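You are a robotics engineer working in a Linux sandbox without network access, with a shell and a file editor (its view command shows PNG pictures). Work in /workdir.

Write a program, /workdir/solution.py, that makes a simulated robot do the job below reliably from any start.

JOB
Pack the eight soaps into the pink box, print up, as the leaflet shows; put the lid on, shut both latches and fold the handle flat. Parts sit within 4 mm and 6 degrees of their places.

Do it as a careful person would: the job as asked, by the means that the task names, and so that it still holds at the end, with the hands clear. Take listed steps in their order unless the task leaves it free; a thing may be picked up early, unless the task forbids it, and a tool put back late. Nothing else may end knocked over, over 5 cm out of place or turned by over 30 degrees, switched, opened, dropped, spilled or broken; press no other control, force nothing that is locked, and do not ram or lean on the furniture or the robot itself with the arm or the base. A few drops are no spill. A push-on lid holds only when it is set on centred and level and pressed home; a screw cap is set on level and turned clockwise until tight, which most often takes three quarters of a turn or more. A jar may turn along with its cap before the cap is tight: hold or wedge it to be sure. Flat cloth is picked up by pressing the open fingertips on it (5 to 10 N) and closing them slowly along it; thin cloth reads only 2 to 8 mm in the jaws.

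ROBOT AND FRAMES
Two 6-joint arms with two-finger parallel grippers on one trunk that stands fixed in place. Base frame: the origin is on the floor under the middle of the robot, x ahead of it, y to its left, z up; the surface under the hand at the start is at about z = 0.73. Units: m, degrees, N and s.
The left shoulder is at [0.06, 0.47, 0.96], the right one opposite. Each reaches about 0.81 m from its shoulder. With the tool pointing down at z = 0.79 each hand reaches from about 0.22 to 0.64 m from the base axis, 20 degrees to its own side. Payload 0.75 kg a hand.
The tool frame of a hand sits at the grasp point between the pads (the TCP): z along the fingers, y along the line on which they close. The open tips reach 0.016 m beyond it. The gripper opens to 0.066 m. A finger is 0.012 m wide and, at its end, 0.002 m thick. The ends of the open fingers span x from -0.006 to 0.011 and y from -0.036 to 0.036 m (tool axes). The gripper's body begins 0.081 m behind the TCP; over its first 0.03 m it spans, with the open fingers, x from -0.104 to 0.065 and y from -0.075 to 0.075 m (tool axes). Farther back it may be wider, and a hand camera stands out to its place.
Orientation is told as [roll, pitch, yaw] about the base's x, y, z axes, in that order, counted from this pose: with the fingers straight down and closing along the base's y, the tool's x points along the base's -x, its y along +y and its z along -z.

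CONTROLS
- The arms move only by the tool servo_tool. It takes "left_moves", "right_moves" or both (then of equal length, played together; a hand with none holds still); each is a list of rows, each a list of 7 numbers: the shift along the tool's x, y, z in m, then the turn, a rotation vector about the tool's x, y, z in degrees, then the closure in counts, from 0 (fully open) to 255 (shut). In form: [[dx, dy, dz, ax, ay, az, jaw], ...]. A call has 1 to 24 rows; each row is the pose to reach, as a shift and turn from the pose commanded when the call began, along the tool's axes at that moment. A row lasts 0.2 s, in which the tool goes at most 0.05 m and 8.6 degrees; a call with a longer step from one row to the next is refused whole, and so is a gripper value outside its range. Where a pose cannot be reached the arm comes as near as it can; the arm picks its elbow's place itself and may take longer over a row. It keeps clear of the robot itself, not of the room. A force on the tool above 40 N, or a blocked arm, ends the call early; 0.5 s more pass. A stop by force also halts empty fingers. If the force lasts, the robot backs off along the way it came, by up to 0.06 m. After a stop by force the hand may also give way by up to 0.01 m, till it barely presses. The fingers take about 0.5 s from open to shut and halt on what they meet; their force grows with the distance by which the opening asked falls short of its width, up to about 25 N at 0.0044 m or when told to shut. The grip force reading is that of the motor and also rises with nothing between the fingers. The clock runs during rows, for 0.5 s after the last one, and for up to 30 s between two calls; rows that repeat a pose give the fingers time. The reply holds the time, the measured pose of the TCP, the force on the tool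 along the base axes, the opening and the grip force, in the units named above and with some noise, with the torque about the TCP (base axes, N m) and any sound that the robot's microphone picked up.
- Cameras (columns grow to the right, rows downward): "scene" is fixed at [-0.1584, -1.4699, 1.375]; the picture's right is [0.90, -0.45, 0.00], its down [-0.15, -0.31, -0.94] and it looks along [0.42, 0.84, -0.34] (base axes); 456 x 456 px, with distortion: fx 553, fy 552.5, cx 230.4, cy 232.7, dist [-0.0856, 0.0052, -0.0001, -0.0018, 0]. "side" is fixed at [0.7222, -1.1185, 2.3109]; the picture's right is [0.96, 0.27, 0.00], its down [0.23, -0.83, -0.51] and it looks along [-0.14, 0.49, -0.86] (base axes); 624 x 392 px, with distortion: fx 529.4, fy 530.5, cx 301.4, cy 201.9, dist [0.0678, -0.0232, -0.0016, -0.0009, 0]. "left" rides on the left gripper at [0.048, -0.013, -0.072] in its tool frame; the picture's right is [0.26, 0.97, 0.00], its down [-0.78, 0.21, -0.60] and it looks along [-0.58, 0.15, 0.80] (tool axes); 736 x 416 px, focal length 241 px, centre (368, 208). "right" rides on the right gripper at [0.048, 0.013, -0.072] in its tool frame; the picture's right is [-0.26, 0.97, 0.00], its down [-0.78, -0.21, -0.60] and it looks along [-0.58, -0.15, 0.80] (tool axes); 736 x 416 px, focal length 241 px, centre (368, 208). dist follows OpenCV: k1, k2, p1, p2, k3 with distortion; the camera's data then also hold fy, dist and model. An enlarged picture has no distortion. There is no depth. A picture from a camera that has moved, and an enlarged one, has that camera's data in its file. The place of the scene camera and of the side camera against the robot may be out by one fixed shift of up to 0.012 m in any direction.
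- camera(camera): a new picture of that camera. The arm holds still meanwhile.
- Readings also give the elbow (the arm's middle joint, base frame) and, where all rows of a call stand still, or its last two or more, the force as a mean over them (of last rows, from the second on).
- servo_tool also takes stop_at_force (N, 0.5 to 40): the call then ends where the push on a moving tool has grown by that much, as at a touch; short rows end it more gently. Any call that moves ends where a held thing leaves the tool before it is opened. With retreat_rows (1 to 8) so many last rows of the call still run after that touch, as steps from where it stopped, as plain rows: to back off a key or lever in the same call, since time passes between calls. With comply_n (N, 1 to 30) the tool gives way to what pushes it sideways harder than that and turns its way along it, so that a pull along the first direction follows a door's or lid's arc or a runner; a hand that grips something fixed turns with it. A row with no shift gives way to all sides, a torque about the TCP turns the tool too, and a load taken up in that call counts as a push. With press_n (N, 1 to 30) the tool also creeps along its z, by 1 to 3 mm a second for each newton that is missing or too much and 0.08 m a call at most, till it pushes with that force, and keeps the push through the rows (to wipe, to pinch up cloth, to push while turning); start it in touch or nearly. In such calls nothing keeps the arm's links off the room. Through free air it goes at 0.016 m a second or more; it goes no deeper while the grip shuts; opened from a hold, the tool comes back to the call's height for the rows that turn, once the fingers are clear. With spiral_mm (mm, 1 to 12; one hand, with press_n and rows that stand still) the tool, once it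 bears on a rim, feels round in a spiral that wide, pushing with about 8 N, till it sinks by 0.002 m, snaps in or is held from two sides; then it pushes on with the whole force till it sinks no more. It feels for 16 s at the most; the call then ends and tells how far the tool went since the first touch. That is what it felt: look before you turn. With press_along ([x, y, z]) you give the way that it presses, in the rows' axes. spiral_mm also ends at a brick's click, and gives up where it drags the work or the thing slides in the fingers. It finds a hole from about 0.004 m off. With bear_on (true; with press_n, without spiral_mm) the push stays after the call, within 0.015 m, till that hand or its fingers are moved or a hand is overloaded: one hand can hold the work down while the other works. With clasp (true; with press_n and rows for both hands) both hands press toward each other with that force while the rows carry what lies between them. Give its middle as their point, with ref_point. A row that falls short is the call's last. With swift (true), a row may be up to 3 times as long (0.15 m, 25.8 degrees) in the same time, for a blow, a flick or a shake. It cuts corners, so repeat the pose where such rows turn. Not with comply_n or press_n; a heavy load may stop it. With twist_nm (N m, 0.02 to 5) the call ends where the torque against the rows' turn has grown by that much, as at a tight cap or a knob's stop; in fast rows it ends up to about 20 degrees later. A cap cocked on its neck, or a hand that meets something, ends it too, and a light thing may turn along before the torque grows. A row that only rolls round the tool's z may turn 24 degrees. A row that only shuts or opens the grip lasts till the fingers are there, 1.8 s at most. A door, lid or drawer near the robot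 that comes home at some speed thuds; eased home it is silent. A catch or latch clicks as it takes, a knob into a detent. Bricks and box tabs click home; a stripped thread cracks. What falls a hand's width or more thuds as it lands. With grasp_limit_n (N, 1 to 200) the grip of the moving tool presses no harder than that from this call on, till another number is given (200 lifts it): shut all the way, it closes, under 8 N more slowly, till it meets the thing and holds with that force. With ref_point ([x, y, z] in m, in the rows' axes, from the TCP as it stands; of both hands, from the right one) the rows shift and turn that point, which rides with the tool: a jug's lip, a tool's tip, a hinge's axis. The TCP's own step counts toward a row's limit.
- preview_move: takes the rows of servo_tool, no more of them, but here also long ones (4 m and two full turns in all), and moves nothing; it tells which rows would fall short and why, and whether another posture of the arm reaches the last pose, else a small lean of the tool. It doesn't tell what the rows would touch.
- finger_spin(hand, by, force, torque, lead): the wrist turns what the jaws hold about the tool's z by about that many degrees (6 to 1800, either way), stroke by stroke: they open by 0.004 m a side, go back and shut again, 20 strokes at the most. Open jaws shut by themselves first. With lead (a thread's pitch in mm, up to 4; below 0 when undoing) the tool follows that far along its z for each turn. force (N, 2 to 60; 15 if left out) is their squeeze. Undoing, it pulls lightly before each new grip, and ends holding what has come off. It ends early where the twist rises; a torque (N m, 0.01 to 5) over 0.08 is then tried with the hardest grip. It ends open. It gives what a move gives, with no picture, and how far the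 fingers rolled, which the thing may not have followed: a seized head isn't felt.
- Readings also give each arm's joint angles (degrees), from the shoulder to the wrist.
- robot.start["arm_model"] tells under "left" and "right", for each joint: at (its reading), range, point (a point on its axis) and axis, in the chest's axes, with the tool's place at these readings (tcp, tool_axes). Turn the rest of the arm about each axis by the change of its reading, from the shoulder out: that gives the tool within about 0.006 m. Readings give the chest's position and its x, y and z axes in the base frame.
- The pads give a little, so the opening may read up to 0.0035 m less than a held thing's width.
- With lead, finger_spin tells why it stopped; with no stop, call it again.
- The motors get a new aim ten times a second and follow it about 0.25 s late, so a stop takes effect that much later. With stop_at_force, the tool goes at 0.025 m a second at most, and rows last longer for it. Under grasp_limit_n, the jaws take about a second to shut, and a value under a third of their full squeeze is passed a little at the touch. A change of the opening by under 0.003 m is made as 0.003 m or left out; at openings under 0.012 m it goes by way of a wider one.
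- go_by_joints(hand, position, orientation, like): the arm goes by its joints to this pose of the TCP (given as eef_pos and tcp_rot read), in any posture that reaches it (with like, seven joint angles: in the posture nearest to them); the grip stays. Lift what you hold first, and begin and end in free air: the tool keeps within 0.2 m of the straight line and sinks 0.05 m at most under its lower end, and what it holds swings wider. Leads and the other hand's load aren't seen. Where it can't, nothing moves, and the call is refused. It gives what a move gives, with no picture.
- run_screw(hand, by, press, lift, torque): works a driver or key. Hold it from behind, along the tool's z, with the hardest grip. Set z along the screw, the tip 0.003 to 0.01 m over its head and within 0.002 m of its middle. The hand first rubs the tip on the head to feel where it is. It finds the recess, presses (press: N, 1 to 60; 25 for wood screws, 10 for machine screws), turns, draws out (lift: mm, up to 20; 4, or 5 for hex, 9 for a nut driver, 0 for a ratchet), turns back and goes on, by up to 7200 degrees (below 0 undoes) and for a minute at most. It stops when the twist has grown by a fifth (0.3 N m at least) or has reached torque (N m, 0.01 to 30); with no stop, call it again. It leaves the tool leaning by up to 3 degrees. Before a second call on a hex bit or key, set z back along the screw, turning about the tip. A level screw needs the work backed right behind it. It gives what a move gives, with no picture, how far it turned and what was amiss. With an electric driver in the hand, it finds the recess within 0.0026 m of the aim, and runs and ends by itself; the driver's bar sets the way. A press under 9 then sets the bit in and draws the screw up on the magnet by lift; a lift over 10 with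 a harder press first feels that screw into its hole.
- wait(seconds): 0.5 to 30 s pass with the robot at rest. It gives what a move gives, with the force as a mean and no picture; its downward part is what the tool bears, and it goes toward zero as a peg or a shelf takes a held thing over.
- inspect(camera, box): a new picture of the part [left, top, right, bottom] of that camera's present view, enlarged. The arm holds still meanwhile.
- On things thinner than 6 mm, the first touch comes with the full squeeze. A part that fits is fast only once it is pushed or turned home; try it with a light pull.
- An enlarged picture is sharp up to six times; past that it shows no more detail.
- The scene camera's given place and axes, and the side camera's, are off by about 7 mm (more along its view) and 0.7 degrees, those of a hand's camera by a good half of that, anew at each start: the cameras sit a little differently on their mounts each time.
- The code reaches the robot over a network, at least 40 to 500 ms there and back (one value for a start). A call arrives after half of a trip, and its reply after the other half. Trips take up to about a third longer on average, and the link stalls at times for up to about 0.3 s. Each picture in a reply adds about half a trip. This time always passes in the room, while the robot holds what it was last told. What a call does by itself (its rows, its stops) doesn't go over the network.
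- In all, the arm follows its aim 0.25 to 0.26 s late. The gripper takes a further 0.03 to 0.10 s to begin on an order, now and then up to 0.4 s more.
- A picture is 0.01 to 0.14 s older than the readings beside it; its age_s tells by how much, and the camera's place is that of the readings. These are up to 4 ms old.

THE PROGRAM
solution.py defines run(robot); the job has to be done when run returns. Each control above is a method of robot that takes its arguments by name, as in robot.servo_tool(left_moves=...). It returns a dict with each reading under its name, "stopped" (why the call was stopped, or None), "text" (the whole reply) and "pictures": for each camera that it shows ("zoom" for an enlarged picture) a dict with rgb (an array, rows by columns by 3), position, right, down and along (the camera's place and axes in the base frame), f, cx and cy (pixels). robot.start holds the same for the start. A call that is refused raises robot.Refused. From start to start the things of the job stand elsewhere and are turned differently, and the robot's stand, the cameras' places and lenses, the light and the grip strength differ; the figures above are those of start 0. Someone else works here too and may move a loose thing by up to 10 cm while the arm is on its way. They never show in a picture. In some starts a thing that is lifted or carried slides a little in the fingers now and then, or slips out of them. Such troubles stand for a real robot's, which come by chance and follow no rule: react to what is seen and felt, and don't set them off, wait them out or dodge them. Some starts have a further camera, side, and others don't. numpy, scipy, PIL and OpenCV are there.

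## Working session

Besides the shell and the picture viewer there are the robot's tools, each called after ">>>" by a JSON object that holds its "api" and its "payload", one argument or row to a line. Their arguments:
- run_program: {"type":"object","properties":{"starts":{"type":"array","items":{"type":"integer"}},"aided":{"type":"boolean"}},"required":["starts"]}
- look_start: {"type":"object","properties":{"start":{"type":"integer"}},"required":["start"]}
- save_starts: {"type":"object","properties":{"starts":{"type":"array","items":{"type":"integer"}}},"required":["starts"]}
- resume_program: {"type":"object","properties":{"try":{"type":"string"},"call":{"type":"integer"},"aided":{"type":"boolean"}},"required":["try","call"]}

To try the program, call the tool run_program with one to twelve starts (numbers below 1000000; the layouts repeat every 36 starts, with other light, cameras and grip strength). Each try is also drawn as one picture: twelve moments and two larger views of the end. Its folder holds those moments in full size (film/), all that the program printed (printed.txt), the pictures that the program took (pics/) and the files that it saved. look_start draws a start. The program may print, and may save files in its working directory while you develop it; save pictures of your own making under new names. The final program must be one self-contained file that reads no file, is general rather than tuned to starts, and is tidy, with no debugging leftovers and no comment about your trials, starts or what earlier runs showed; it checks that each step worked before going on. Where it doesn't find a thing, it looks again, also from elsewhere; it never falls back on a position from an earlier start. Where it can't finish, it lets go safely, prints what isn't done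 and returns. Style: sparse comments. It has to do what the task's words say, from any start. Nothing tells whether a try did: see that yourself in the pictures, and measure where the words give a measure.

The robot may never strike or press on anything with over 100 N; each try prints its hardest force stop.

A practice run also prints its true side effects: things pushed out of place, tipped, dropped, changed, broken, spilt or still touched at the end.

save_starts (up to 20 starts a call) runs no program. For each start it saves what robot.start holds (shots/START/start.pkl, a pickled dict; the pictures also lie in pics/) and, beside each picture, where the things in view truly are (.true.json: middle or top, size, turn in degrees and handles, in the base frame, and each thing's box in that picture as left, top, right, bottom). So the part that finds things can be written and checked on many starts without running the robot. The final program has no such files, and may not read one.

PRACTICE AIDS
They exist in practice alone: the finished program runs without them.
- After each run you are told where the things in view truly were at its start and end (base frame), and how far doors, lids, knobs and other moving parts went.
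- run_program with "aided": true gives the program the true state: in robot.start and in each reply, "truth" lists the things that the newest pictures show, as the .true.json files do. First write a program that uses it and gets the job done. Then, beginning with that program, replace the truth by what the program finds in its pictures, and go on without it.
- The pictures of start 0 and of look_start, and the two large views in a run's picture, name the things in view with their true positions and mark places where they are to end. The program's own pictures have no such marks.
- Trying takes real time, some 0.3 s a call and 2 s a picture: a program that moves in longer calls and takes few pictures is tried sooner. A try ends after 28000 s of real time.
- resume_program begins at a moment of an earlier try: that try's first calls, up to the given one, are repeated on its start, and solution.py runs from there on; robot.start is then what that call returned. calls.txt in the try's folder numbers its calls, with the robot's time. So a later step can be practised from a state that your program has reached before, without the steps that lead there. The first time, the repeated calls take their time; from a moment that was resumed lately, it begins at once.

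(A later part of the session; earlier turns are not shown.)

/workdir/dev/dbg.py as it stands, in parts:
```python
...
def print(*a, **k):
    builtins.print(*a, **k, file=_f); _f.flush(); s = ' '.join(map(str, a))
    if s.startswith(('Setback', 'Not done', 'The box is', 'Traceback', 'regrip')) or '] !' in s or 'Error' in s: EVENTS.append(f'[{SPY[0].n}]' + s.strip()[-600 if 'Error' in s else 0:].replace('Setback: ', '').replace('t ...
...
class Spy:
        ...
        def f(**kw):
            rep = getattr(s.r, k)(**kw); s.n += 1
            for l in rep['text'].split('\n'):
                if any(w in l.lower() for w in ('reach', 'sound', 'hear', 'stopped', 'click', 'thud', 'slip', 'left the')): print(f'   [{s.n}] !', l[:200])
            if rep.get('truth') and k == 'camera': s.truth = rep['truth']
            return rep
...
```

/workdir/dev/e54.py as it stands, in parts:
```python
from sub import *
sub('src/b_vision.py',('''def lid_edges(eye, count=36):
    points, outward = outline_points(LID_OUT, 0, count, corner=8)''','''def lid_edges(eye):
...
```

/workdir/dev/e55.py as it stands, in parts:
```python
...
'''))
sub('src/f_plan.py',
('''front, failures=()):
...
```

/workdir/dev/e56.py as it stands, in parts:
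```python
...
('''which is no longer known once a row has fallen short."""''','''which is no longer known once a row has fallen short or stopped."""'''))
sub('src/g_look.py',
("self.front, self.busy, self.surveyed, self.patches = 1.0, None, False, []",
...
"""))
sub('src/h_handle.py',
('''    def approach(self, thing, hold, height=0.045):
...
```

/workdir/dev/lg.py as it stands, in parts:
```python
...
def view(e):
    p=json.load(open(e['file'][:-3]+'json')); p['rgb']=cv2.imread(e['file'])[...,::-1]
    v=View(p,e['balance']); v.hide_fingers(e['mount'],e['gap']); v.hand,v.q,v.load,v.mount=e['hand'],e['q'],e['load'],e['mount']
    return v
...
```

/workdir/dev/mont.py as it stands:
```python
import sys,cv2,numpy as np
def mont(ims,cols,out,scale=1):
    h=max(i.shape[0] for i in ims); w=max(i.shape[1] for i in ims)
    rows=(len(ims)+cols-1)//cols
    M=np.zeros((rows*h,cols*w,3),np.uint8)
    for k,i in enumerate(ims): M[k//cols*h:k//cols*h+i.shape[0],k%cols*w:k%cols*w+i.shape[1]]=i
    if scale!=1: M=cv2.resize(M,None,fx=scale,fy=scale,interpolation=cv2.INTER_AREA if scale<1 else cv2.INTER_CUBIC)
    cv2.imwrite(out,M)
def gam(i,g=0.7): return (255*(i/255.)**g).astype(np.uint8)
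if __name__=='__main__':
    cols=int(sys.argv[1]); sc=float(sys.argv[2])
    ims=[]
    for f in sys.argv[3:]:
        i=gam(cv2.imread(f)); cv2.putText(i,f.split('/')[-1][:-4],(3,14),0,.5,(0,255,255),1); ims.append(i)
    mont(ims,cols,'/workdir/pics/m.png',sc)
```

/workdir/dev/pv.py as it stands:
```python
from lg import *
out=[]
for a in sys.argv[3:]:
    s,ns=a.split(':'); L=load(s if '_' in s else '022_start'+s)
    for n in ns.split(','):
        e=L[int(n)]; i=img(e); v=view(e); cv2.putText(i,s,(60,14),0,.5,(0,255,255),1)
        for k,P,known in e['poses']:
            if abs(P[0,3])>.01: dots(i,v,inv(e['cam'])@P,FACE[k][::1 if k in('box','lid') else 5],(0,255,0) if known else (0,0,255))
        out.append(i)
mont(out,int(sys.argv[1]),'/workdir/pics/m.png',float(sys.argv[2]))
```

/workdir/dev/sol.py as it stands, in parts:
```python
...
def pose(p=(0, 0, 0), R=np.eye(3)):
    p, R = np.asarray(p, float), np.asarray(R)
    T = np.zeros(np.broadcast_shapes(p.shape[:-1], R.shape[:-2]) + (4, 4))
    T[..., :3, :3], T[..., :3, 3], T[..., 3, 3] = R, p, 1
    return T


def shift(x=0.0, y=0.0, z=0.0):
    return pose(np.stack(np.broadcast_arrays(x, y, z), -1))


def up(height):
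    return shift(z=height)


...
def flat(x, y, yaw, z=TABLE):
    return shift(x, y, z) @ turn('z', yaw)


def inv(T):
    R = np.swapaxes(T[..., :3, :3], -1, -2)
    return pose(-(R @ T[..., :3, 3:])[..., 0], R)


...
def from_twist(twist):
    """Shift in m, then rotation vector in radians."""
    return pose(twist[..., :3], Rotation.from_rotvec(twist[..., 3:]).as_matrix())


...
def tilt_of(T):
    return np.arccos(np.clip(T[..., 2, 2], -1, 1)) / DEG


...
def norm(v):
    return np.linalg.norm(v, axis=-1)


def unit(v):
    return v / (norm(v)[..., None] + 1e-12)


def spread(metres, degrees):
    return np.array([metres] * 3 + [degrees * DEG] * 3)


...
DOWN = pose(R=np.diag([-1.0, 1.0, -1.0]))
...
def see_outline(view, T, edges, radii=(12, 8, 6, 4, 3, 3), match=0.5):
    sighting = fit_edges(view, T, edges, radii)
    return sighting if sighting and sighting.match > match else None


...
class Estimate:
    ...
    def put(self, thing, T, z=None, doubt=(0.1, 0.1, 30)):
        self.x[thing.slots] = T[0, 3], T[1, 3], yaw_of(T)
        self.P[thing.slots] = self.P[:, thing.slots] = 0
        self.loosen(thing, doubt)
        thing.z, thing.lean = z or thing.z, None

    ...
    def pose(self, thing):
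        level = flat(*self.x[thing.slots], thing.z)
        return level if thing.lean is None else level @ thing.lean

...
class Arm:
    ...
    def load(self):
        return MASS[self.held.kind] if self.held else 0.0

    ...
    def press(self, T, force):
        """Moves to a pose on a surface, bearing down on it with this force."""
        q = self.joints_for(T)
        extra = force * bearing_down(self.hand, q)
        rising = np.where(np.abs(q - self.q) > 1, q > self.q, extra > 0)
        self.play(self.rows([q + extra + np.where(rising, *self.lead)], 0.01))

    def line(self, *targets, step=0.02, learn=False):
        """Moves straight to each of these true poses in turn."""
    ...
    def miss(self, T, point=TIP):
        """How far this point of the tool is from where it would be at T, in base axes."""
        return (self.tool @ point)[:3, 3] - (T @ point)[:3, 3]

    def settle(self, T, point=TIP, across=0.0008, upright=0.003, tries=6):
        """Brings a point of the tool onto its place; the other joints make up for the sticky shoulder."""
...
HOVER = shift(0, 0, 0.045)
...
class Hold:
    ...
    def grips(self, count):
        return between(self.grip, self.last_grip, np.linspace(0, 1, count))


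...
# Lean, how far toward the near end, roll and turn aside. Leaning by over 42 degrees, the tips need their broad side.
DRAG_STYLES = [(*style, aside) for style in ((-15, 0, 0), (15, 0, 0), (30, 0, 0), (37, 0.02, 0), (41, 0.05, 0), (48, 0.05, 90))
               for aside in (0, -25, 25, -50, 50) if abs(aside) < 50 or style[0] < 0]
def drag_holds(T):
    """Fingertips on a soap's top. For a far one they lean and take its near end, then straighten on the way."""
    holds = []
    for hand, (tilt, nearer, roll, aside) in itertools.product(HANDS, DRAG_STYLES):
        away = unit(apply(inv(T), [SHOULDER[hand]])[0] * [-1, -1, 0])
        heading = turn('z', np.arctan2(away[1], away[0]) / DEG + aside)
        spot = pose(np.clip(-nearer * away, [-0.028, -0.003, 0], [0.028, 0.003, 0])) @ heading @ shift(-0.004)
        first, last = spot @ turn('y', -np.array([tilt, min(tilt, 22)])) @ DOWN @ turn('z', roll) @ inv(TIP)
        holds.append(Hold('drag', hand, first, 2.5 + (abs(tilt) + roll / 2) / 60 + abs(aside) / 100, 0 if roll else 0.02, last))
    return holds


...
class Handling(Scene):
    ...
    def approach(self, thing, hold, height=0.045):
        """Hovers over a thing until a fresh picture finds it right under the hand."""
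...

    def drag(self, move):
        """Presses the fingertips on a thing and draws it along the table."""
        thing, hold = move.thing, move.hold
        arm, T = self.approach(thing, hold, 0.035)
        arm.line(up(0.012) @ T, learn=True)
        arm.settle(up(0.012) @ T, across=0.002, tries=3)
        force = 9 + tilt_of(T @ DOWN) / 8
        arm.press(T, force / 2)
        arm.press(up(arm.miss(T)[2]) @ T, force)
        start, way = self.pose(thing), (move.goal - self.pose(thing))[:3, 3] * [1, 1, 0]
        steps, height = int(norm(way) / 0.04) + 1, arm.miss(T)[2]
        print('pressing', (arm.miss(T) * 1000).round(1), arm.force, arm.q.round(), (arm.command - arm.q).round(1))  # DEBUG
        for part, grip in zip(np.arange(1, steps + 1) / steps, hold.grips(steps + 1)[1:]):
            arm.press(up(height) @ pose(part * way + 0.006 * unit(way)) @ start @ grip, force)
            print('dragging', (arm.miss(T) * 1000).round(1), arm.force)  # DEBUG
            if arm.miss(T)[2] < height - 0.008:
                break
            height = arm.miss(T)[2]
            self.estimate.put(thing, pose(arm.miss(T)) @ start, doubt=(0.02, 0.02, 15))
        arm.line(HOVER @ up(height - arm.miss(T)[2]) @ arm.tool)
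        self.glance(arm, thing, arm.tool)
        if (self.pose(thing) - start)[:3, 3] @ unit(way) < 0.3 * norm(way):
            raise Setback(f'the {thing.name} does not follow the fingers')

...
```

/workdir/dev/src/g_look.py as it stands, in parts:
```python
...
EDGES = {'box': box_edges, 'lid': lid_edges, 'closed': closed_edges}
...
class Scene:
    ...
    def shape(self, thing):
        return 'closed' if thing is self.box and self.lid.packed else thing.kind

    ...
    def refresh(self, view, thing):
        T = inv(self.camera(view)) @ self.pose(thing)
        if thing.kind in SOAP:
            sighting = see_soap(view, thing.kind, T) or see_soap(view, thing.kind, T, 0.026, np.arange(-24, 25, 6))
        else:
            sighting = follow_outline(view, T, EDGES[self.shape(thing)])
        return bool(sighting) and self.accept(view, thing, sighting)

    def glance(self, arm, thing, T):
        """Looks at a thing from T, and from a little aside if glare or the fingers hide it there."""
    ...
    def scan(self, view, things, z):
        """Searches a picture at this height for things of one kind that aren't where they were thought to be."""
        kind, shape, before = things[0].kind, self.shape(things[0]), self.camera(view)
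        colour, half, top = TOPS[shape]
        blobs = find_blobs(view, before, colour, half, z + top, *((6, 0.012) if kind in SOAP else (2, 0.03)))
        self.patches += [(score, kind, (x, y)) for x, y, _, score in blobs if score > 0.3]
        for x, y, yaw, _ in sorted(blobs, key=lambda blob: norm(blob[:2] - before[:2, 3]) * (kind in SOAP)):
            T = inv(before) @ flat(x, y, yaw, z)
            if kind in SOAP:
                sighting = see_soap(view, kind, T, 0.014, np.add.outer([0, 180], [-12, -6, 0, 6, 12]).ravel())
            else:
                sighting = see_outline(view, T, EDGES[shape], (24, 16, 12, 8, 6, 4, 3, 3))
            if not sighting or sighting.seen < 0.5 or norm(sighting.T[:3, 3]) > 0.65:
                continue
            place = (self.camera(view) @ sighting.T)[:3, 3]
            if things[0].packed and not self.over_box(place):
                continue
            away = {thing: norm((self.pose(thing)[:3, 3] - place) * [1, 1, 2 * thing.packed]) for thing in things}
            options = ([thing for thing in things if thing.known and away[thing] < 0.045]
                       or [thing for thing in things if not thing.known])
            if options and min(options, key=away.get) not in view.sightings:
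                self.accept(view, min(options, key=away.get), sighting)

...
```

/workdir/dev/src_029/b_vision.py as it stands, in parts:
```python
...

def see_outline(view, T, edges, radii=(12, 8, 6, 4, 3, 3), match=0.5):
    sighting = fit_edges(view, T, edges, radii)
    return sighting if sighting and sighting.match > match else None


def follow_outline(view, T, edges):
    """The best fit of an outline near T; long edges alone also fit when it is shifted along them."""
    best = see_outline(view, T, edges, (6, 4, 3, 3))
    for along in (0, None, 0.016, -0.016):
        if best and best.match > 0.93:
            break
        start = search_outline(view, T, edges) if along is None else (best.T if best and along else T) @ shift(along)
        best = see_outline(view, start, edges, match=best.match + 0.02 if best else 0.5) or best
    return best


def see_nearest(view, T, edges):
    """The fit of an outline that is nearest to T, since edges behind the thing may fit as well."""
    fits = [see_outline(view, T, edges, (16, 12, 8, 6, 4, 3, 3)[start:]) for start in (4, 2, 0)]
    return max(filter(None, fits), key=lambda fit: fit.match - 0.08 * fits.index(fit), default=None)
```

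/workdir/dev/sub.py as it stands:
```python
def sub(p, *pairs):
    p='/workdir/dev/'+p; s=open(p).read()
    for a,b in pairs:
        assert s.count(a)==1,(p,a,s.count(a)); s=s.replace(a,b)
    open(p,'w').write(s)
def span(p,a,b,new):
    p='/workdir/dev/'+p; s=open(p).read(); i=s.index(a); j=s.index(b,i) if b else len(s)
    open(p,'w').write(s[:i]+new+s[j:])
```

View /workdir/pics/m.png

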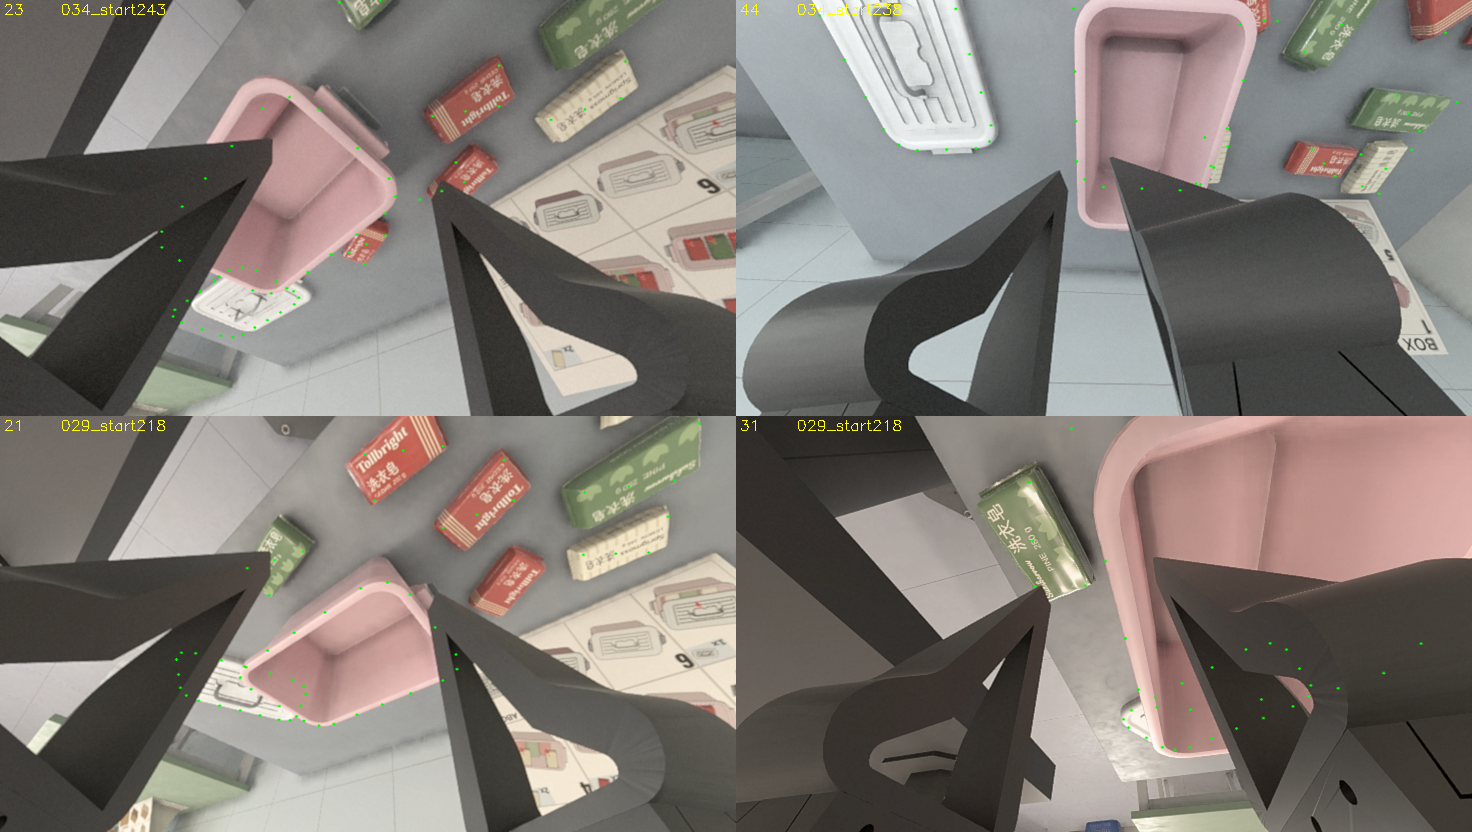

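```bash
cd /workdir/dev; cat > t79.py <<'E'
# follow_outline from perturbed starts: share of right, wrong and no fits
from lg import *
import sol
np.set_printoptions(precision=0)
WIDE=(24,16,12,8,6,4,3,3)
old=sol.follow_outline
def new(view,T,edges):
    best=old(view,T,edges)
    for along in (0,0.04,-0.04,0.08,-0.08,0):
        if not best or best.match>0.87: break
        best=see_outline(view,best.T@shift(along),edges,WIDE,best.match+0.04) or best
    return best
rng=np.random.default_rng(0)
res={'old':[],'new':[]}
mode=sys.argv[1]
for d in sorted(glob.glob('/workdir/runs/034_start*')+glob.glob('/workdir/runs/029_start*')+glob.glob('/workdir/runs/028_start*')):
    L=load(os.path.basename(d))
    es=[e for e in L.values() if any(s[0]==0 for s in e.get('seen',[])) and e['file']]
    if mode=='left': es=[e for e in es if e['hand']=='left'][:1]
    else: es=[e for e in es if e['hand']=='right' and 28<e['n']<120][:3]
    for e in es:
        v=view(e); S=[s for s in e['seen'] if s[0]==0][0]
        if e['load']: continue
        ref=new(v,S[1],box_edges)
        for k in range(4):
            T=from_twist(rng.normal(size=6)*spread(0.005,2.5))@ref.T if mode=='left' else ref.T@flat(*rng.normal(size=2)*[0.045,0.015],rng.normal()*2,0)
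            for name,f in(('old',old),('new',new)):
                s=f(v,T,box_edges)
                err=norm((inv(ref.T)@s.T@up(0.15))[:3,3]-[0,0,0.15])*1000 if s else -1
                res[name].append((err,s.match if s else 0))
                if name=='new' and err>5: print(d[-12:],e['n'],f'ref {ref.match:.2f}/{ref.seen:.1f} got {s.match:.2f}/{s.seen:.1f} err {err:.0f}')
for k,r in res.items():
    r=np.array(r); print(k,'none',(r[:,0]<0).sum(),'right',((r[:,0]>=0)&(r[:,0]<5)).sum(),'wrong',(r[:,0]>=5).sum(),np.sort(r[r[:,0]>=5,1]*100))
E
(time python t79.py left) > /tmp/a.txt 2>&1 & (time python t79.py right) > /tmp/b.txt 2>&1; wait; cat /tmp/a.txt /tmp/b.txt
```

```text
029_start220 21 ref 0.97/0.6 got 0.99/0.6 err 5
029_start224 21 ref 0.95/0.5 got 0.94/0.5 err 6
034_start239 21 ref 0.98/0.4 got 1.00/0.4 err 9
old none 0 right 141 wrong 3 [ 94.  99. 100.]
new none 0 right 141 wrong 3 [ 94.  99. 100.]

real	0m39.327s
user	0m38.031s
sys	0m0.789s
028_start191 30 ref 1.00/0.3 got 1.00/0.3 err 5
028_start191 30 ref 1.00/0.3 got 0.96/0.4 err 17
028_start197 31 ref 1.00/0.3 got 0.79/0.1 err 91
028_start198 55 ref 0.73/0.3 got 0.77/0.3 err 5
028_start200 32 ref 1.00/0.3 got 1.00/0.3 err 9
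028_start212 33 ref 0.97/0.3 got 0.55/0.3 err 35
029_start216 31 ref 0.98/0.3 got 0.52/0.2 err 21
029_start216 31 ref 0.98/0.3 got 0.53/0.2 err 17
029_start218 31 ref 0.84/0.4 got 0.73/0.3 err 74
029_start218 31 ref 0.84/0.4 got 0.74/0.5 err 20
029_start228 48 ref 1.00/0.3 got 0.69/0.2 err 18
029_start228 48 ref 1.00/0.3 got 0.69/0.2 err 18
034_start235 32 ref 1.00/0.3 got 0.95/0.3 err 10
034_start237 62 ref 0.82/0.5 got 0.57/0.4 err 24
034_start238 46 ref 1.00/0.4 got 0.60/0.4 err 24
034_start243 36 ref 1.00/0.3 got 0.67/0.2 err 22
034_start249 36 ref 1.00/0.4 got 1.00/0.4 err 11
old none 55 right 270 wrong 47 [ 51.  52.  53.  53.  53.  53.  54.  55.  55.  55.  56.  56.  57.  58.  58.  59.  60.  60.  61.  61.  62.  62.  63.  64.  64.  64.  65.  67.  68.  68.  68.  69.  69.
  71.  71.  73.  74.  75.  76.  76.  77.  79.  80.  95.  96. 100. 100.]
new none 55 right 300 wrong 17 [ 52.  53.  55.  57.  60.  67.  69.  69.  73.  74.  77.  79.  95.  96. 100. 100. 100.]

real	3m1.165s
user	3m0.451s
sys	0m3.561s
```

```bash
cd /workdir/dev; python t76.py 028 029 034 | tail -4; grep -h "^surprise" -B1 ../runs/034_start2{35,36,39,40,43}/log.txt | grep -v "^--" | paste - - | cut -c1-110 | head -70
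```

```text
0 0 [  0   3   6   5  24 123 404 193]
0 1 [ 0  0  4 23 84 47  0  0]
1 0 [  1   5   5   8  23  66  77 295]
1 1 [0 0 0 0 0 0 0 0]
   [531] r sees b0.91  	surprise 12 [ 0.6 -0.7  0.8]
   [534] r sees b0.98  	surprise 2 [-1.6  0.7  1.3]
   [538] r sees b0.76  	surprise 1 [0.9 0.  1.1]
   [566] r sees b0.89  	surprise 4 [-4.3 -2.5 -0.2]
   [570] l sees b0.91  	surprise 15 [-1.1 -0.9 -0.9]
   [573] l sees b0.85  	surprise 28 [-0.3  3.  -1.9]
   [578] l sees b0.95  	surprise 2 [ 0.2 -0.3 -1.8]
   [600] l sees b0.90  	surprise 7 [ 2.   1.  -0.2]
   [436] r sees b0.91  	surprise 14 [ 1.6 -2.  -0.6]
   [439] r sees b1.00  	surprise 1 [-0.3  1.6 -0. ]
   [444] r sees b0.90  	surprise 3 [-1.9 -0.8  1.5]
   [467] r sees b0.90  	surprise 3 [-1.8 -0.5 -1.2]
   [471] l sees b0.85  	surprise 4 [-0.7 -1.7 -0.1]
   [474] l sees b0.84  	surprise 3 [ 0.7  1.9 -0.4]
   [478] l sees b0.78  	surprise 2 [-0.2  0.4 -0.9]
   [506] l sees b0.85  	surprise 3 [ 2.4 -2.  -0.5]
   [451] r sees b1.00  	surprise 11 [-4.3  0.   0.9]
   [453] r sees b1.00  	surprise 2 [1.2 0.4 0.2]
   [457] r sees b0.84  	surprise 1 [-1.6  0.1 -0.2]
   [480] r sees b1.00  	surprise 2 [ 3.3 -3.2 -0.3]
   [484] l sees b0.92  	surprise 2 [ 1.7  1.2 -0.1]
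   [487] l sees b0.90  	surprise 0 [-1.9 -6.8 -0.2]
   [492] l sees b0.82  	surprise 5 [-0.1  1.2  0.1]
   [519] l sees b0.87  	surprise 7 [-4.4  4.   0.5]
   [627] r sees b0.92  	surprise 16 [-5.2 -0.5 -0.3]
   [630] r sees b1.00  	surprise 3 [0.2 1.  0.5]
   [635] r sees b0.98  	surprise 2 [-2.2  0.4 -0. ]
   [659] r sees b0.93  	surprise 3 [ 0.8 -3.6 -2.1]
   [663] l sees   	surprise 3 [-1.3  0.3 -1. ]
   [666] l sees b0.85  	surprise 1 [ 9.  48.7 -8.3]
   [669] l sees   	surprise 64 [-1.   0.3 -0.8]
   [672] l sees   	surprise 41 [-0.6  0.2 -0.7]
   [681] l sees   	surprise 1 [-0.6  0.2 -0.9]
   [684] l sees   	surprise 87 [-0.9  0.3 -0.7]
   [687] l sees   	surprise 87 [-0.9  0.3 -0.6]
   [696] l sees b0.95  	surprise 18 [ 5.8 50.4 -9.6]
   [698] l sees b0.82  	surprise 28 [-6.  -1.4 -4.3]
   [703] l sees b0.89  	surprise 13 [-1.5 -6.9 -1.9]
   [730] l sees b0.94  	surprise 10 [ 5.2 -0.8  2.7]grep: ../runs/034_start236/log.txt: No such file or directory
```

```bash
cd /workdir/dev; python - <<'E'
from sub import *
sub('src/b_vision.py',("""        best = see_outline(view, start, edges, match=best.match + 0.02 if best else 0.5) or best
    return best
""","""        best = see_outline(view, start, edges, match=best.match + 0.02 if best else 0.5) or best
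    for along in (0, 0.04, -0.04, 0.08, -0.08, 0):
        if best and best.match < 0.87:
            best = see_outline(view, best.T @ shift(along), edges, WIDE_SEARCH, best.match + 0.04) or best
    return best
"""),("def see_outline(view, T, edges, radii=(12, 8, 6, 4, 3, 3), match=0.5):","WIDE_SEARCH = (24, 16, 12, 8, 6, 4, 3, 3)\n\n\ndef see_outline(view, T, edges, radii=WIDE_SEARCH[2:], match=0.5):"),
("best = see_outline(view, T, edges, (6, 4, 3, 3))","best = see_outline(view, T, edges, WIDE_SEARCH[4:])"),
("(16, 12, 8, 6, 4, 3, 3)[start:]) for start in (4, 2, 0)]","WIDE_SEARCH[start:]) for start in (5, 3, 1)]"))
sub('src/g_look.py',("EDGES[shape], (24, 16, 12, 8, 6, 4, 3, 3))","EDGES[shape], WIDE_SEARCH)"),
("""            sighting = follow_outline(view, T, EDGES[self.shape(thing)])
""","""            sighting = follow_outline(view, T, EDGES[self.shape(thing)])
            if sighting and sighting.match < 0.8 - 0.15 * self.lid.packed and norm((sighting.T - T)[:3, 3]) > 0.01:
                return False
"""))
E
python lt.py 034_start246 200 232; python pv.py 2 0.9 034_start246:208,219; grep -h -A8 "^move.*drag" ../runs/0{28,29,34}_start*/log.txt | grep -c "^move.*drag"
```

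```text
   [201] r sees   tip in red [  0.8   0.  -17.6] [  0.2  -0.8 180. ]
settled [-0.   0.5  1.8] [ 0.2  0.9 -0.7]
   [203] r sees r0.88
   [206] r sees b0.93 r0.86 r0.84 g0.86
PACKED 3 [ 0.9 -1.1] 0.5 true (array([ 0.7, -0.9, -0.5]), np.float64(0.0))
-- checkpoint 206 cpu 53 wall 479
move red drag left [ 0.6   -0.048] [ 0.4   -0.003] -105.0
   [210] l sees r0.96
pressing [-3.3  1.   0.2] [ 8.6 -7.1 24.9] [-41.  15.  40.  -9.  19.  90.] [-0.2 -4.1  2.4  0.   1.8 -0.2]
dragging [-52.8  21.9 -34.5] [ 9.9 -7.2  4.5]
   [219] l sees
   [221] l sees
   [223] l sees  lost:r
   [225] l sees  lost:r
Setback: the red soap is not where it was
   [227] l sees  lost:r
   [229] l sees  lost:r
   [231] l sees  lost:r
33Traceback (most recent call last):
  File "/workdir/dev/pv.py", line 6, in <module>
    e=L[int(n)]; i=img(e); v=view(e); cv2.putText(i,s,(60,14),0,.5,(0,255,255),1)
      ~^^^^^^^^
KeyError: 208
```

```bash
cd /workdir/dev; python pv.py 2 0.9 034_start246:210,219; grep -h -E "^(move.*drag|pressing|dragging)" ../runs/0{28,29,34}_start*/log.txt | cut -c1-100 | awk '/^move/{printf "\n%s ",$0} /^pressing/{printf "P"} /^dragging/{sub(/dragging/,""); split($0,a,"]"); printf "%s]",a[1]}' | sed 's/  */ /g' | cut -c1-230
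```

```text
move red drag right [ 0.61 -0.086] [ 0.54 -0.041] -88.0 P [-22.8 7.5 3.2] [-41.6 18.3 2.8] [-67.5 36.7 2.6]
move red drag right [ 0.689 -0.093] [0.489 0.007] 94.0 P [-37.4 6.6 4. ] [-69. 23.6 3.8] [-101.8 40. 3.5] [-127.4 53.1 3.3] [-162.8 72.3 2.8] [-194.1 87.4 2.5]
move cream drag left [0.701 0.172] [0.541 0.217] -107.0 P [-41.9 11.8 4.1] [-74.6 21.6 3.6] [-107.4 30.8 3.3] [-138.5 39.7 3. ] [-170. 48. 2.4]
move red drag left [0.234 0.169] [0.254 0.009] -94.0 P [ 6.2 -34.6 1.6] [ 9.3 -67.5 1.7] [ 13.3 -97.9 1.8] [ 15.9 -130.5 1.7] [ 21.1 -163.4 1.9]
move red drag left [0.633 0.05 ] [0.473 0.095] -103.0 P [-40. 15.4 4.2] [-71.8 25. 3.8] [-103.8 33.7 3.8] [-136.7 43.1 3.3] [-170.2 52. 2.9]
move cream drag left [0.652 0.269] [0.582 0.314] 80.0 P [-47.7 17.8 3.5] [-82.9 34.1 3. ]
move red drag left [0.236 0.083] [0.281 0.038] 79.0 P [ 24.2 -25.7 2.5] [ 47.2 -48.6 2.4]
move red drag left [0.24 0.233] [0.285 0.033] -95.0 P [ 13.3 -41.4 2.1] [ 19.7 -73.1 2.1] [ 27. -107. 2.4] [ 35.2 -140.8 2.5] [ 42.6 -173.7 2.4] [ 50.4 -206.3 2.6]
move green drag left [0.234 0.071] [0.27 0.04] -90.0 P [ 18.2 -20.9 2.4] [ 35.9 -37.1 2.3]
move red drag left [ 0.409 -0.067] [ 0.37 -0.02] -120.0 P [-26. 33.4 3. ] [-44.9 56.5 2.6]
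move red drag right [ 0.697 -0.197] [ 0.652 -0.397] -88.0 P [-17.1 -29.4 2.5] [-25.5 -63.1 2.6] [-31.5 -95.9 2.3] [ -37.8 -127.6 2.2] [ -42. -150.5 1.6] [ -50.8 -193.8 1.8]
move red drag left [ 0.609 -0.008] [ 0.409 -0.028] -83.0 P [-39.5 3.6 4.4] [-71.6 0.7 4.1] [-104. -2. 4.3] [-138.9 -7.3 3.8] [-170.1 -10.8 3.8] [-203.3 -14.8 3.7]
move red drag left [0.233 0.276] [0.253 0.076] -82.0 P [ 4.3 -36.2 1. ] [ 7.9 -69. 1.3] [ 11.2 -101. 1.4] [ 16. -135.4 1.7] [ 19. -168.1 2. ] [ 22.5 -202.2 2. ]
move green drag left [ 0.245 -0.085] [ 0.265 -0.015] -83.0 P [ 8.9 39.4 1.6] [20.6 75.8 1.3]
move red drag left [0.239 0.177] [0.259 0.017] -91.0 P [ 5.1 -37.3 1.9] [ 10.4 -68.3 2. ] [ 12.2 -99.7 2.4] [ 16.9 -131.5 2.1] [ 22.1 -163.7 2.6]
move red drag left [0.614 0.044] [ 0.414 -0.001] -75.0 P [-38.7 -0.4 3.5] [-70.9 -7.2 3.7] [-104.1 -14.3 3.4] [-135.9 -21.7 3.7] [-168.2 -29.7 3.3] [-201. -37.3 3.1]
move cream drag left [0.643 0.225] [0.548 0.225] -110.0 P [-38.9 2.4 3. ] [-72.8 2.9 2.8] [-103.9 3.1 2.4]
move cream drag left [0.636 0.255] [0.566 0.275] -94.0 P [-45.4 12.2 1.9] [-79.8 19.5 2.1]
move red drag left [0.584 0.007] [ 0.384 -0.038] -102.0 P [-37.7 3.6 3.4] [-69. -5. 3.1] [-101.7 -13.1 3.1] [-133.9 -20.4 3. ] [-161.9 -27.2 2.7] [-194.5 -36.1 2.7]
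move cream drag left [0.588 0.158] [ 0.388 -0.002] -129.0 P [-29. -18.8 1.6] [-58.5 -42.2 1.5] [-86.5 -65.7 1.8] [-109.9 -86.4 1.8] [-138.4 -108.4 2. ] [-165.8 -130. 2. ] [-196.6 -156.2 2.2]
move cream drag left [0.587 0.119] [ 0.387 -0.006] -106.0 P [-36.4 -15.3 2.8] [-69.9 -35.3 3. ] [-98.5 -54.3 2.7] [-128. -74.6 2.6] [-161.5 -94. 2.7] [-198.1 -115.8 2.5]
move cream drag left [0.635 0.259] [0.565 0.259] -111.0 P [-42.9 1. 1.4] [-77.2 -0.1 1.5]
move red drag left [ 0.475 -0.037] [ 0.455 -0.017] -149.0 P [-28.8 27.2 3.2]
move red drag left [0.592 0.032] [0.467 0.102] 91.0 P [-41. 23.2 3.1] [-71.8 41.6 3. ] [-104.3 59.4 2.5] [-135.4 77.1 2.4]
move red drag left [0.575 0.089] [ 0.415 -0.006] -99.0 P [-35.1 -12. 3.4] [-59.6 -28.8 3.5] [-91.3 -48.2 3.3] [-121.3 -68.5 3.2] [-157.9 -88.9 3.2]
move red drag right [ 0.691 -0.323] [ 0.646 -0.418] -89.0 P [-22.5 -30.3 2.3] [-36.7 -61.8 2.5] [-51.2 -92.3 2.7]
move cream drag left [0.698 0.174] [0.538 0.219] -75.0 P [-39.2 11.6 4.2] [-71.8 21.5 3.8] [-103.3 30.6 3.5] [-135.2 39.3 3.1] [-167.5 48.4 2.5]
move red drag right [ 0.35 -0.137] [ 0.305 -0.092] -148.0 
move red drag right [ 0.648 -0.152] [ 0.603 -0.172] 99.0 P [-32.8 -12.6 2.1] [-55. -22.5 1.5]
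move cream drag left [0.629 0.176] [ 0.429 -0.024] -95.0 P [-28.7 -19.7 2.6] [-46.9 -41.9 2.4] [-72.5 -67.2 2.4] [-98.7 -91.6 2.3] [-124.9 -117.3 2.6] [-148.7 -142.9 2.7] [-172.5 -167.5 2.9] [-197.2 -192.8 2.8]
move red drag right [ 0.592 -0.158] [ 0.612 -0.253] 115.0 P [ 1.2 -29. 1.2] [ 6.3 -55.4 1.5] [ 13.2 -85.6 1.3]
move red drag left [ 0.6 -0.048] [ 0.4 -0.003] -105.0 P [-52.8 21.9 -34.5]
move red drag left [0.642 0.071] [0.597 0.211] -63.0 P [-20.8 34.2 3.9] [-32.8 72.2 3.3] [-44.1 106.4 3.1] [-55.1 140.4 2.5]
```

View /workdir/pics/m.png

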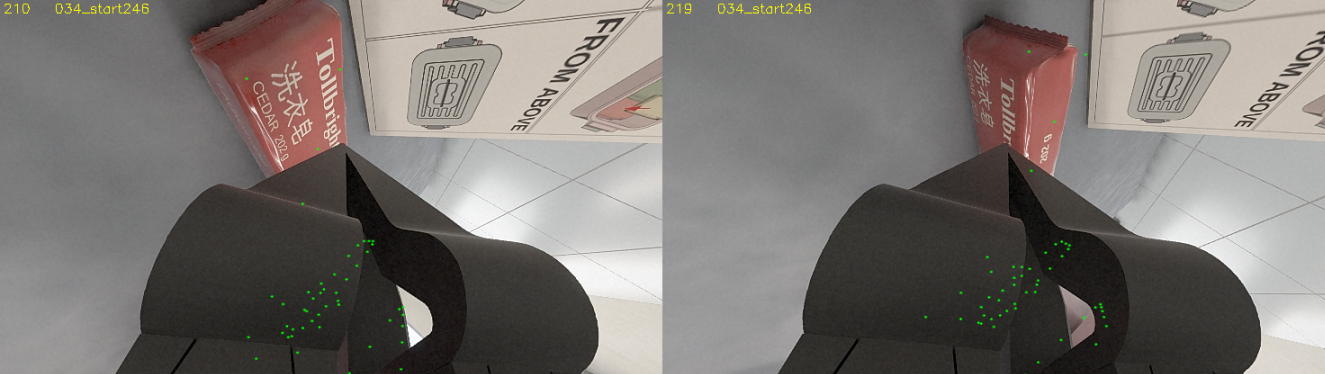

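```bash
cd /workdir/dev; grep -h -E "^(move.*drag|pressing)" ../runs/0{28,29,34}_start*/log.txt | cut -c1-110 | awk '/^move/{printf "\n%s ",$0} /^pressing/{printf "%s",$0}' | sed 's/  */ /g; s/move //; s/drag //' | cut -c1-170; cat t_plan.py
```

```text
red right [ 0.61 -0.086] [ 0.54 -0.041] -88.0 pressing [-0. -1.1 3.4] [ 8. 6.1 21.8] [34. 22. 45. 0. 40. 3.] [-0.2 -2.9 1.8 -0.2 1.1 0.1]
red right [ 0.689 -0.093] [0.489 0.007] 94.0 pressing [-1.8 -1.5 4.5] [ 8.3 6.6 22.9] [29. 15. 36. 2. 32. 0.] [-0.4 -3.2 2.4 -0.1 1.6 -0.2]
cream left [0.701 0.172] [0.541 0.217] -107.0 pressing [-3.4 0.3 4.1] [ 8.6 -3. 25.2] [-25. 19. 45. -1. 26. 3.] [-0.1 -3.8 2.3 1.4 1.8 -1. ]
red left [0.234 0.169] [0.254 0.009] -94.0 pressing [-0.3 2.4 1.2] [ 0.6 2.5 23. ] [-58. 51. 100. -7. 54. -19.] [-0.4 -2.3 0.5 0.2 -0.9 -0.4]
red left [0.633 0.05 ] [0.473 0.095] -103.0 pressing [-2.4 1.8 4.6] [ 9.8 -5.9 23.3] [-33. 20. 46. -7. 27. 8.] [-0.1 -3.6 1.8 0.1 2. 0.5]
cream left [0.652 0.269] [0.582 0.314] 80.0 pressing [-2. 3.1 3.9] [ 2.9 1.6 20.7] [-16. 31. 64. -6. 30. 6.] [-0.2 -3.1 1.2 1.1 1.2 -0.6]
red left [0.236 0.083] [0.281 0.038] 79.0 pressing [-0.7 0.7 2.3] [ 0.7 0.7 27.7] [-62. 42. 81. -10. 63. -36.] [-0.1 -2.6 0.7 0.3 -0.7 -0.1]
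red left [0.24 0.233] [0.285 0.033] -95.0 pressing [-0.1 -0.6 2. ] [ 0. 2.4 30.9] [-51. 56. 109. -5. 51. -15.] [-0.3 -1.8 1. 0.5 -1.2 -0.1]
green left [0.234 0.071] [0.27 0.04] -90.0 pressing [ 1.3 -1.1 2.2] [ 1.3 1.4 22.4] [-66. 39. 72. -2. 72. 1.] [-0.3 -2.2 0.7 0. -0.7 -0.1]
red left [ 0.409 -0.067] [ 0.37 -0.02] -120.0 pressing [-1. 3.6 3.3] [ 6.2 -4.7 21.1] [-58. 28. 57. 2. 32. 3.] [-0.4 -3.1 1.9 -0.2 1.2 -0. ]
red right [ 0.697 -0.197] [ 0.652 -0.397] -88.0 pressing [-2. -0.8 2.6] [ 9.1 3.1 23.9] [24. 22. 48. -3. 26. 0.] [-0.1 -3.7 1.5 -1.7 1.9 1.1]
red left [ 0.609 -0.008] [ 0.409 -0.028] -83.0 pressing [-1.8 -0.3 4.3] [10.1 -6.2 22.9] [-40. 18. 42. 1. 25. 1.] [-0.3 -3.6 2.1 0.5 1.8 -0.3]
red left [0.233 0.276] [0.253 0.076] -82.0 pressing [-1.1 -0.6 0.9] [-0.5 2.2 25.6] [-47. 61. 119. 1. 50. -2.] [-0. -1.7 0.7 0.2 -0.9 0.1]
green left [ 0.245 -0.085] [ 0.265 -0.015] -83.0 pressing [-1.2 1.2 2. ] [ 3.4 -4.1 17.7] [-71. 33. 62. 1. 50. -3.] [-0.3 -2.4 1.4 -0.8 0.7 0. ]
red left [0.239 0.177] [0.259 0.017] -91.0 pressing [-0.1 0.3 1.9] [-0.2 2.6 29.3] [-56. 51. 99. -6. 58. -16.] [-0.4 -2.2 0.9 0.3 -1.1 -0.4]
red left [0.614 0.044] [ 0.414 -0.001] -75.0 pressing [-1.6 1.9 3.7] [ 4.4 -1.3 22.3] [-36. 22. 48. -4. 28. -1.] [-0.3 -3.5 1.7 0.9 1.2 -0.5]
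cream left [0.643 0.225] [0.548 0.225] -110.0 pressing [-3.4 -0.6 2.9] [ 5.2 -1. 20.9] [-22. 29. 60. -3. 30. -3.] [-0.1 -2.9 1.6 1.2 1. -0.6]
cream left [0.636 0.255] [0.566 0.275] -94.0 pressing [-1.9 0.4 1.8] [ 4. -0.2 19.4] [-22. 24. 47. 3. 52. -5.] [-0.3 -2.4 1.3 0.6 0.8 -0.1]
red left [0.584 0.007] [ 0.384 -0.038] -102.0 pressing [-1.4 2.4 3.6] [ 7.7 -4.1 22.9] [-41. 21. 46. 1. 29. -3.] [-0.3 -3.5 2. 0.5 1.7 -0.6]
cream left [0.588 0.158] [ 0.388 -0.002] -129.0 pressing [-0.8 0.7 1.5] [10.1 -3.8 18.7] [-31. 24. 47. 1. 53. -4.] [-0.3 -2.8 1. 0.5 1.3 -0.5]
cream left [0.587 0.119] [ 0.387 -0.006] -106.0 pressing [-2.4 1.6 2.8] [ 5.7 -2.7 21.2] [-34. 29. 60. 2. 30. -1.] [-0.2 -3.2 1.4 0.4 1.4 -0.1]
cream left [0.635 0.259] [0.565 0.259] -111.0 pressing [-1.8 -0.9 1.6] [ 7.6 -3.9 20. ] [-21. 25. 47. 1. 53. -6.] [-0.1 -2.5 1.1 0.9 1. -0.5]
red left [ 0.475 -0.037] [ 0.455 -0.017] -149.0 pressing [-2.6 0.3 3.6] [ 8.9 -9.5 20.2] [-52. 23. 48. 3. 35. 1.] [-0.1 -3.2 1.6 -0.3 1.7 0. ]
red left [0.592 0.032] [0.467 0.102] 91.0 pressing [-3.3 0.1 3.4] [ 5.8 -5.6 23.9] [-40. 23. 50. 3. 27. 2.] [-0.1 -3.6 1.8 0.3 1.8 -0.2]
red left [0.575 0.089] [ 0.415 -0.006] -99.0 pressing [-1.3 1.3 3.6] [ 3.9 -2.6 20.5] [-36. 27. 56. -1. 34. -0.] [-0.1 -2.9 1.9 0.1 1.1 0.2]
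red right [ 0.691 -0.323] [ 0.646 -0.418] -89.0 pressing [-0.6 -0.7 2.1] [-0.3 -0.8 19. ] [15. 16. 29. -7. 62. -3.] [-0.1 -2.4 1.2 -0.6 0.4 0.2]
cream left [0.698 0.174] [0.538 0.219] -75.0 pressing [-0.9 0.6 4.4] [ 9.2 -2.7 21.7] [-23. 23. 52. -4. 23. 5.] [-0. -3.2 2. 0.2 1.6 0. ]
red right [ 0.35 -0.137] [ 0.305 -0.092] -148.0 
red right [ 0.648 -0.152] [ 0.603 -0.172] 99.0 pressing [-2.5 -0.9 2.6] [ 2.3 0.4 19.5] [ 34. 20. 41. -24. 47. 44.] [-0.1 -2.9 2. 0.8 0.5 0.3]
cream left [0.629 0.176] [ 0.429 -0.024] -95.0 pressing [-1.9 0. 2.3] [ 7.2 -3.8 21. ] [-28. 27. 56. -0. 31. 3.] [-0.1 -2.9 1.5 0.7 1.5 -0.3]
red right [ 0.592 -0.158] [ 0.612 -0.253] 115.0 pressing [-1.3 0.3 1.2] [ 3.3 2.9 19.5] [30. 23. 44. 0. 55. -5.] [-0.1 -2. 1.7 -1. 0.6 0.5]
red left [ 0.6 -0.048] [ 0.4 -0.003] -105.0 pressing [-3.3 1. 0.2] [ 8.6 -7.1 24.9] [-41. 15. 40. -9. 19. 90.] [-0.2 -4.1 2.4 0. 1.8 -0.2]
red left [0.642 0.071] [0.597 0.211] -63.0 pressing [-1.7 1.8 4.2] [ 8.3 -5.5 21.7] [-33. 21. 46. -5. 29. 0.] [-0.2 -3.3 2.2 0.5 1.4 -0.1]
import sys,pickle,time; sys.path[:0]=['/workdir/dev','/workdir']
from sol import *; from layouts import truth
KIND={35:'red',44:'green',30:'cream'}
def world(s):
    E=Estimate(); L={}
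    for t in truth(s):
        k={'soap pack':KIND.get(round(t.get('size',[0,0,0])[2]*1000)),'storage box':'box','soap box lid':'lid'}.get(t['name'])
        if k: th=E.new_thing(k); L[th]=flat(t['centre'][0]+.008,t['centre'][1],t['yaw'],th.z)
    front=min(apply(T,BODY[t.kind][:20] if t.kind=='box' else BODY[t.kind])[:,0].min() for t,T in L.items())
    back=max(apply(T,BODY[t.kind])[:,0].max() for t,T in L.items() if T[1,3]>-.1)
    L[E.new_thing('leaflet')]=flat(back+.012,.16,0)@LEANING
    return E,L,front
if __name__=='__main__':
  for s in map(int,sys.argv[1:]):
    E,L,front=world(s); box=[t for t in L if t.kind=='box'][0]; log=[]; t0=time.time()
    def do(m):
        log.append(f'{m.thing.kind[0]}:{m.hold.how[0]}{m.hold.hand[0].upper()}'+(f'({m.goal[0,3]:.2f},{m.goal[1,3]:.2f},{yaw_of(m.goal):.0f})' if m.thing.kind in('box','lid') else '')); L[m.thing]=m.goal
    ok=True
    for i in range(14):
        P=Planner(E,L,front); g=P.places(box,np.arange(.38,.53,.02),np.arange(-.32,-.21,.02),[82,90,98,-82,-90,-98]); g=g[handy(shift(.015,-.012)@g)]
        if handy(L[box]) and not any(P.stranded(t,box,L[box]) for t in L if t.kind in SOAP): break
        m=P.toward_box_place(box,g,12*norm(g[:,:2,3]-[.43,-.27])+np.abs(wrap(yaw_of(g)-95,180))/20)
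        if m is None: ok=False; log.append('NOBOX'); break
        do(m)
    else: ok=False
    for k,grip in [('red',(15,.016,.013))]*2+[('green',(9,.007,.013))]+[(k,(0,0,.015)) for k in('red','red','green','cream','cream')]:
        if not ok: break
        for i in range(8):
            m=Planner(E,L,front).toward_pick([t for t in L if t.kind==k],either_way('carry',['right'],[(grip_pose(*grip),1)]),[box])
            if m is None: ok=False; log.append('NO'+k); break
            if m.goal is None: log.append(k.upper()[0]+'!'); del L[m.thing]; break
            do(m)
        else: ok=False
    for i in range(8):
        if not ok: break
        m=Planner(E,L,front).toward_pick([t for t in L if t.kind=='lid'],LID_HOLDS,[box])
        if m is None: ok=False; log.append('NOLID'); break
        if m.goal is None: break
        do(m)
    print(s,ok,f'{time.time()-t0:.0f}s',' '.join(log),flush=True)
```

```bash
cd /workdir/dev; cp sol.py /tmp/sol_old.py; python - <<'E'
from sub import *
sub('src/f_plan.py',("""        spot = pose(np.clip(-nearer * away, [-0.028, -0.003, 0], [0.028, 0.003, 0])) @ heading @ shift(-0.004)
""","""        spot = shift(np.clip(-nearer * away[0], -0.028, 0.028)) @ heading
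"""),("(37, 0.02, 0), (41, 0.05, 0), (48, 0.05, 90))","(37, 0.025, 0), (41, 0.06, 0), (48, 0.06, 90))"))
span('src/h_handle.py',"    def drag(self, move):","        arm.line(HOVER @ up(height - arm.miss(T)[2])",'''    def drag(self, move):
        """Presses the fingertips on a soap, behind its middle so that it doesn't tip, and draws it along the table."""
        thing, hold = move.thing, move.hold
        arm, T = self.approach(thing, hold, 0.035)
        start, way = self.pose(thing), (move.goal - self.pose(thing))[:3, 3] * [1, 1, 0]
        behind = pose(-0.005 * (unit(way) @ start[:3, 1]) * start[:3, 1])
        T, force = behind @ T, 9 + tilt_of(T @ DOWN) / 8
        arm.line(up(0.012) @ T, learn=True)
        arm.settle(up(0.012) @ T, across=0.002, tries=3)
        arm.press(T, force / 2)
        arm.press(up(arm.miss(T)[2]) @ T, force)
        steps, height = int(norm(way) / 0.04) + 1, arm.miss(T)[2]
        print('pressing', (arm.miss(T) * 1000).round(1), arm.force, arm.q.round(), (arm.command - arm.q).round(1))  # DEBUG
        for part, grip in zip(np.arange(1, steps + 1) / steps, hold.grips(steps + 1)[1:]):
            arm.press(up(height) @ pose(part * way + 0.004 * unit(way)) @ behind @ start @ grip, force)
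            print('dragging', (arm.miss(T) * 1000).round(1), arm.force)  # DEBUG
            if arm.miss(T)[2] < height - 0.008:
                break
            height = arm.miss(T)[2]
            self.estimate.put(thing, pose(arm.miss(T)) @ start, doubt=(0.02, 0.02, 15))
''')
E
python build.py dev/dbg.py dev/r1.py; (python t_plan.py $(seq 0 17) > /tmp/a.txt 2>&1 &  python t_plan.py $(seq 18 35) > /tmp/b.txt 2>&1; wait); cat /tmp/a.txt /tmp/b.txt | cut -c1-220
```

```text
Still running in the background as job /tmp/bash_jobs.1000/a5444ac39470 (pid 10792).
```

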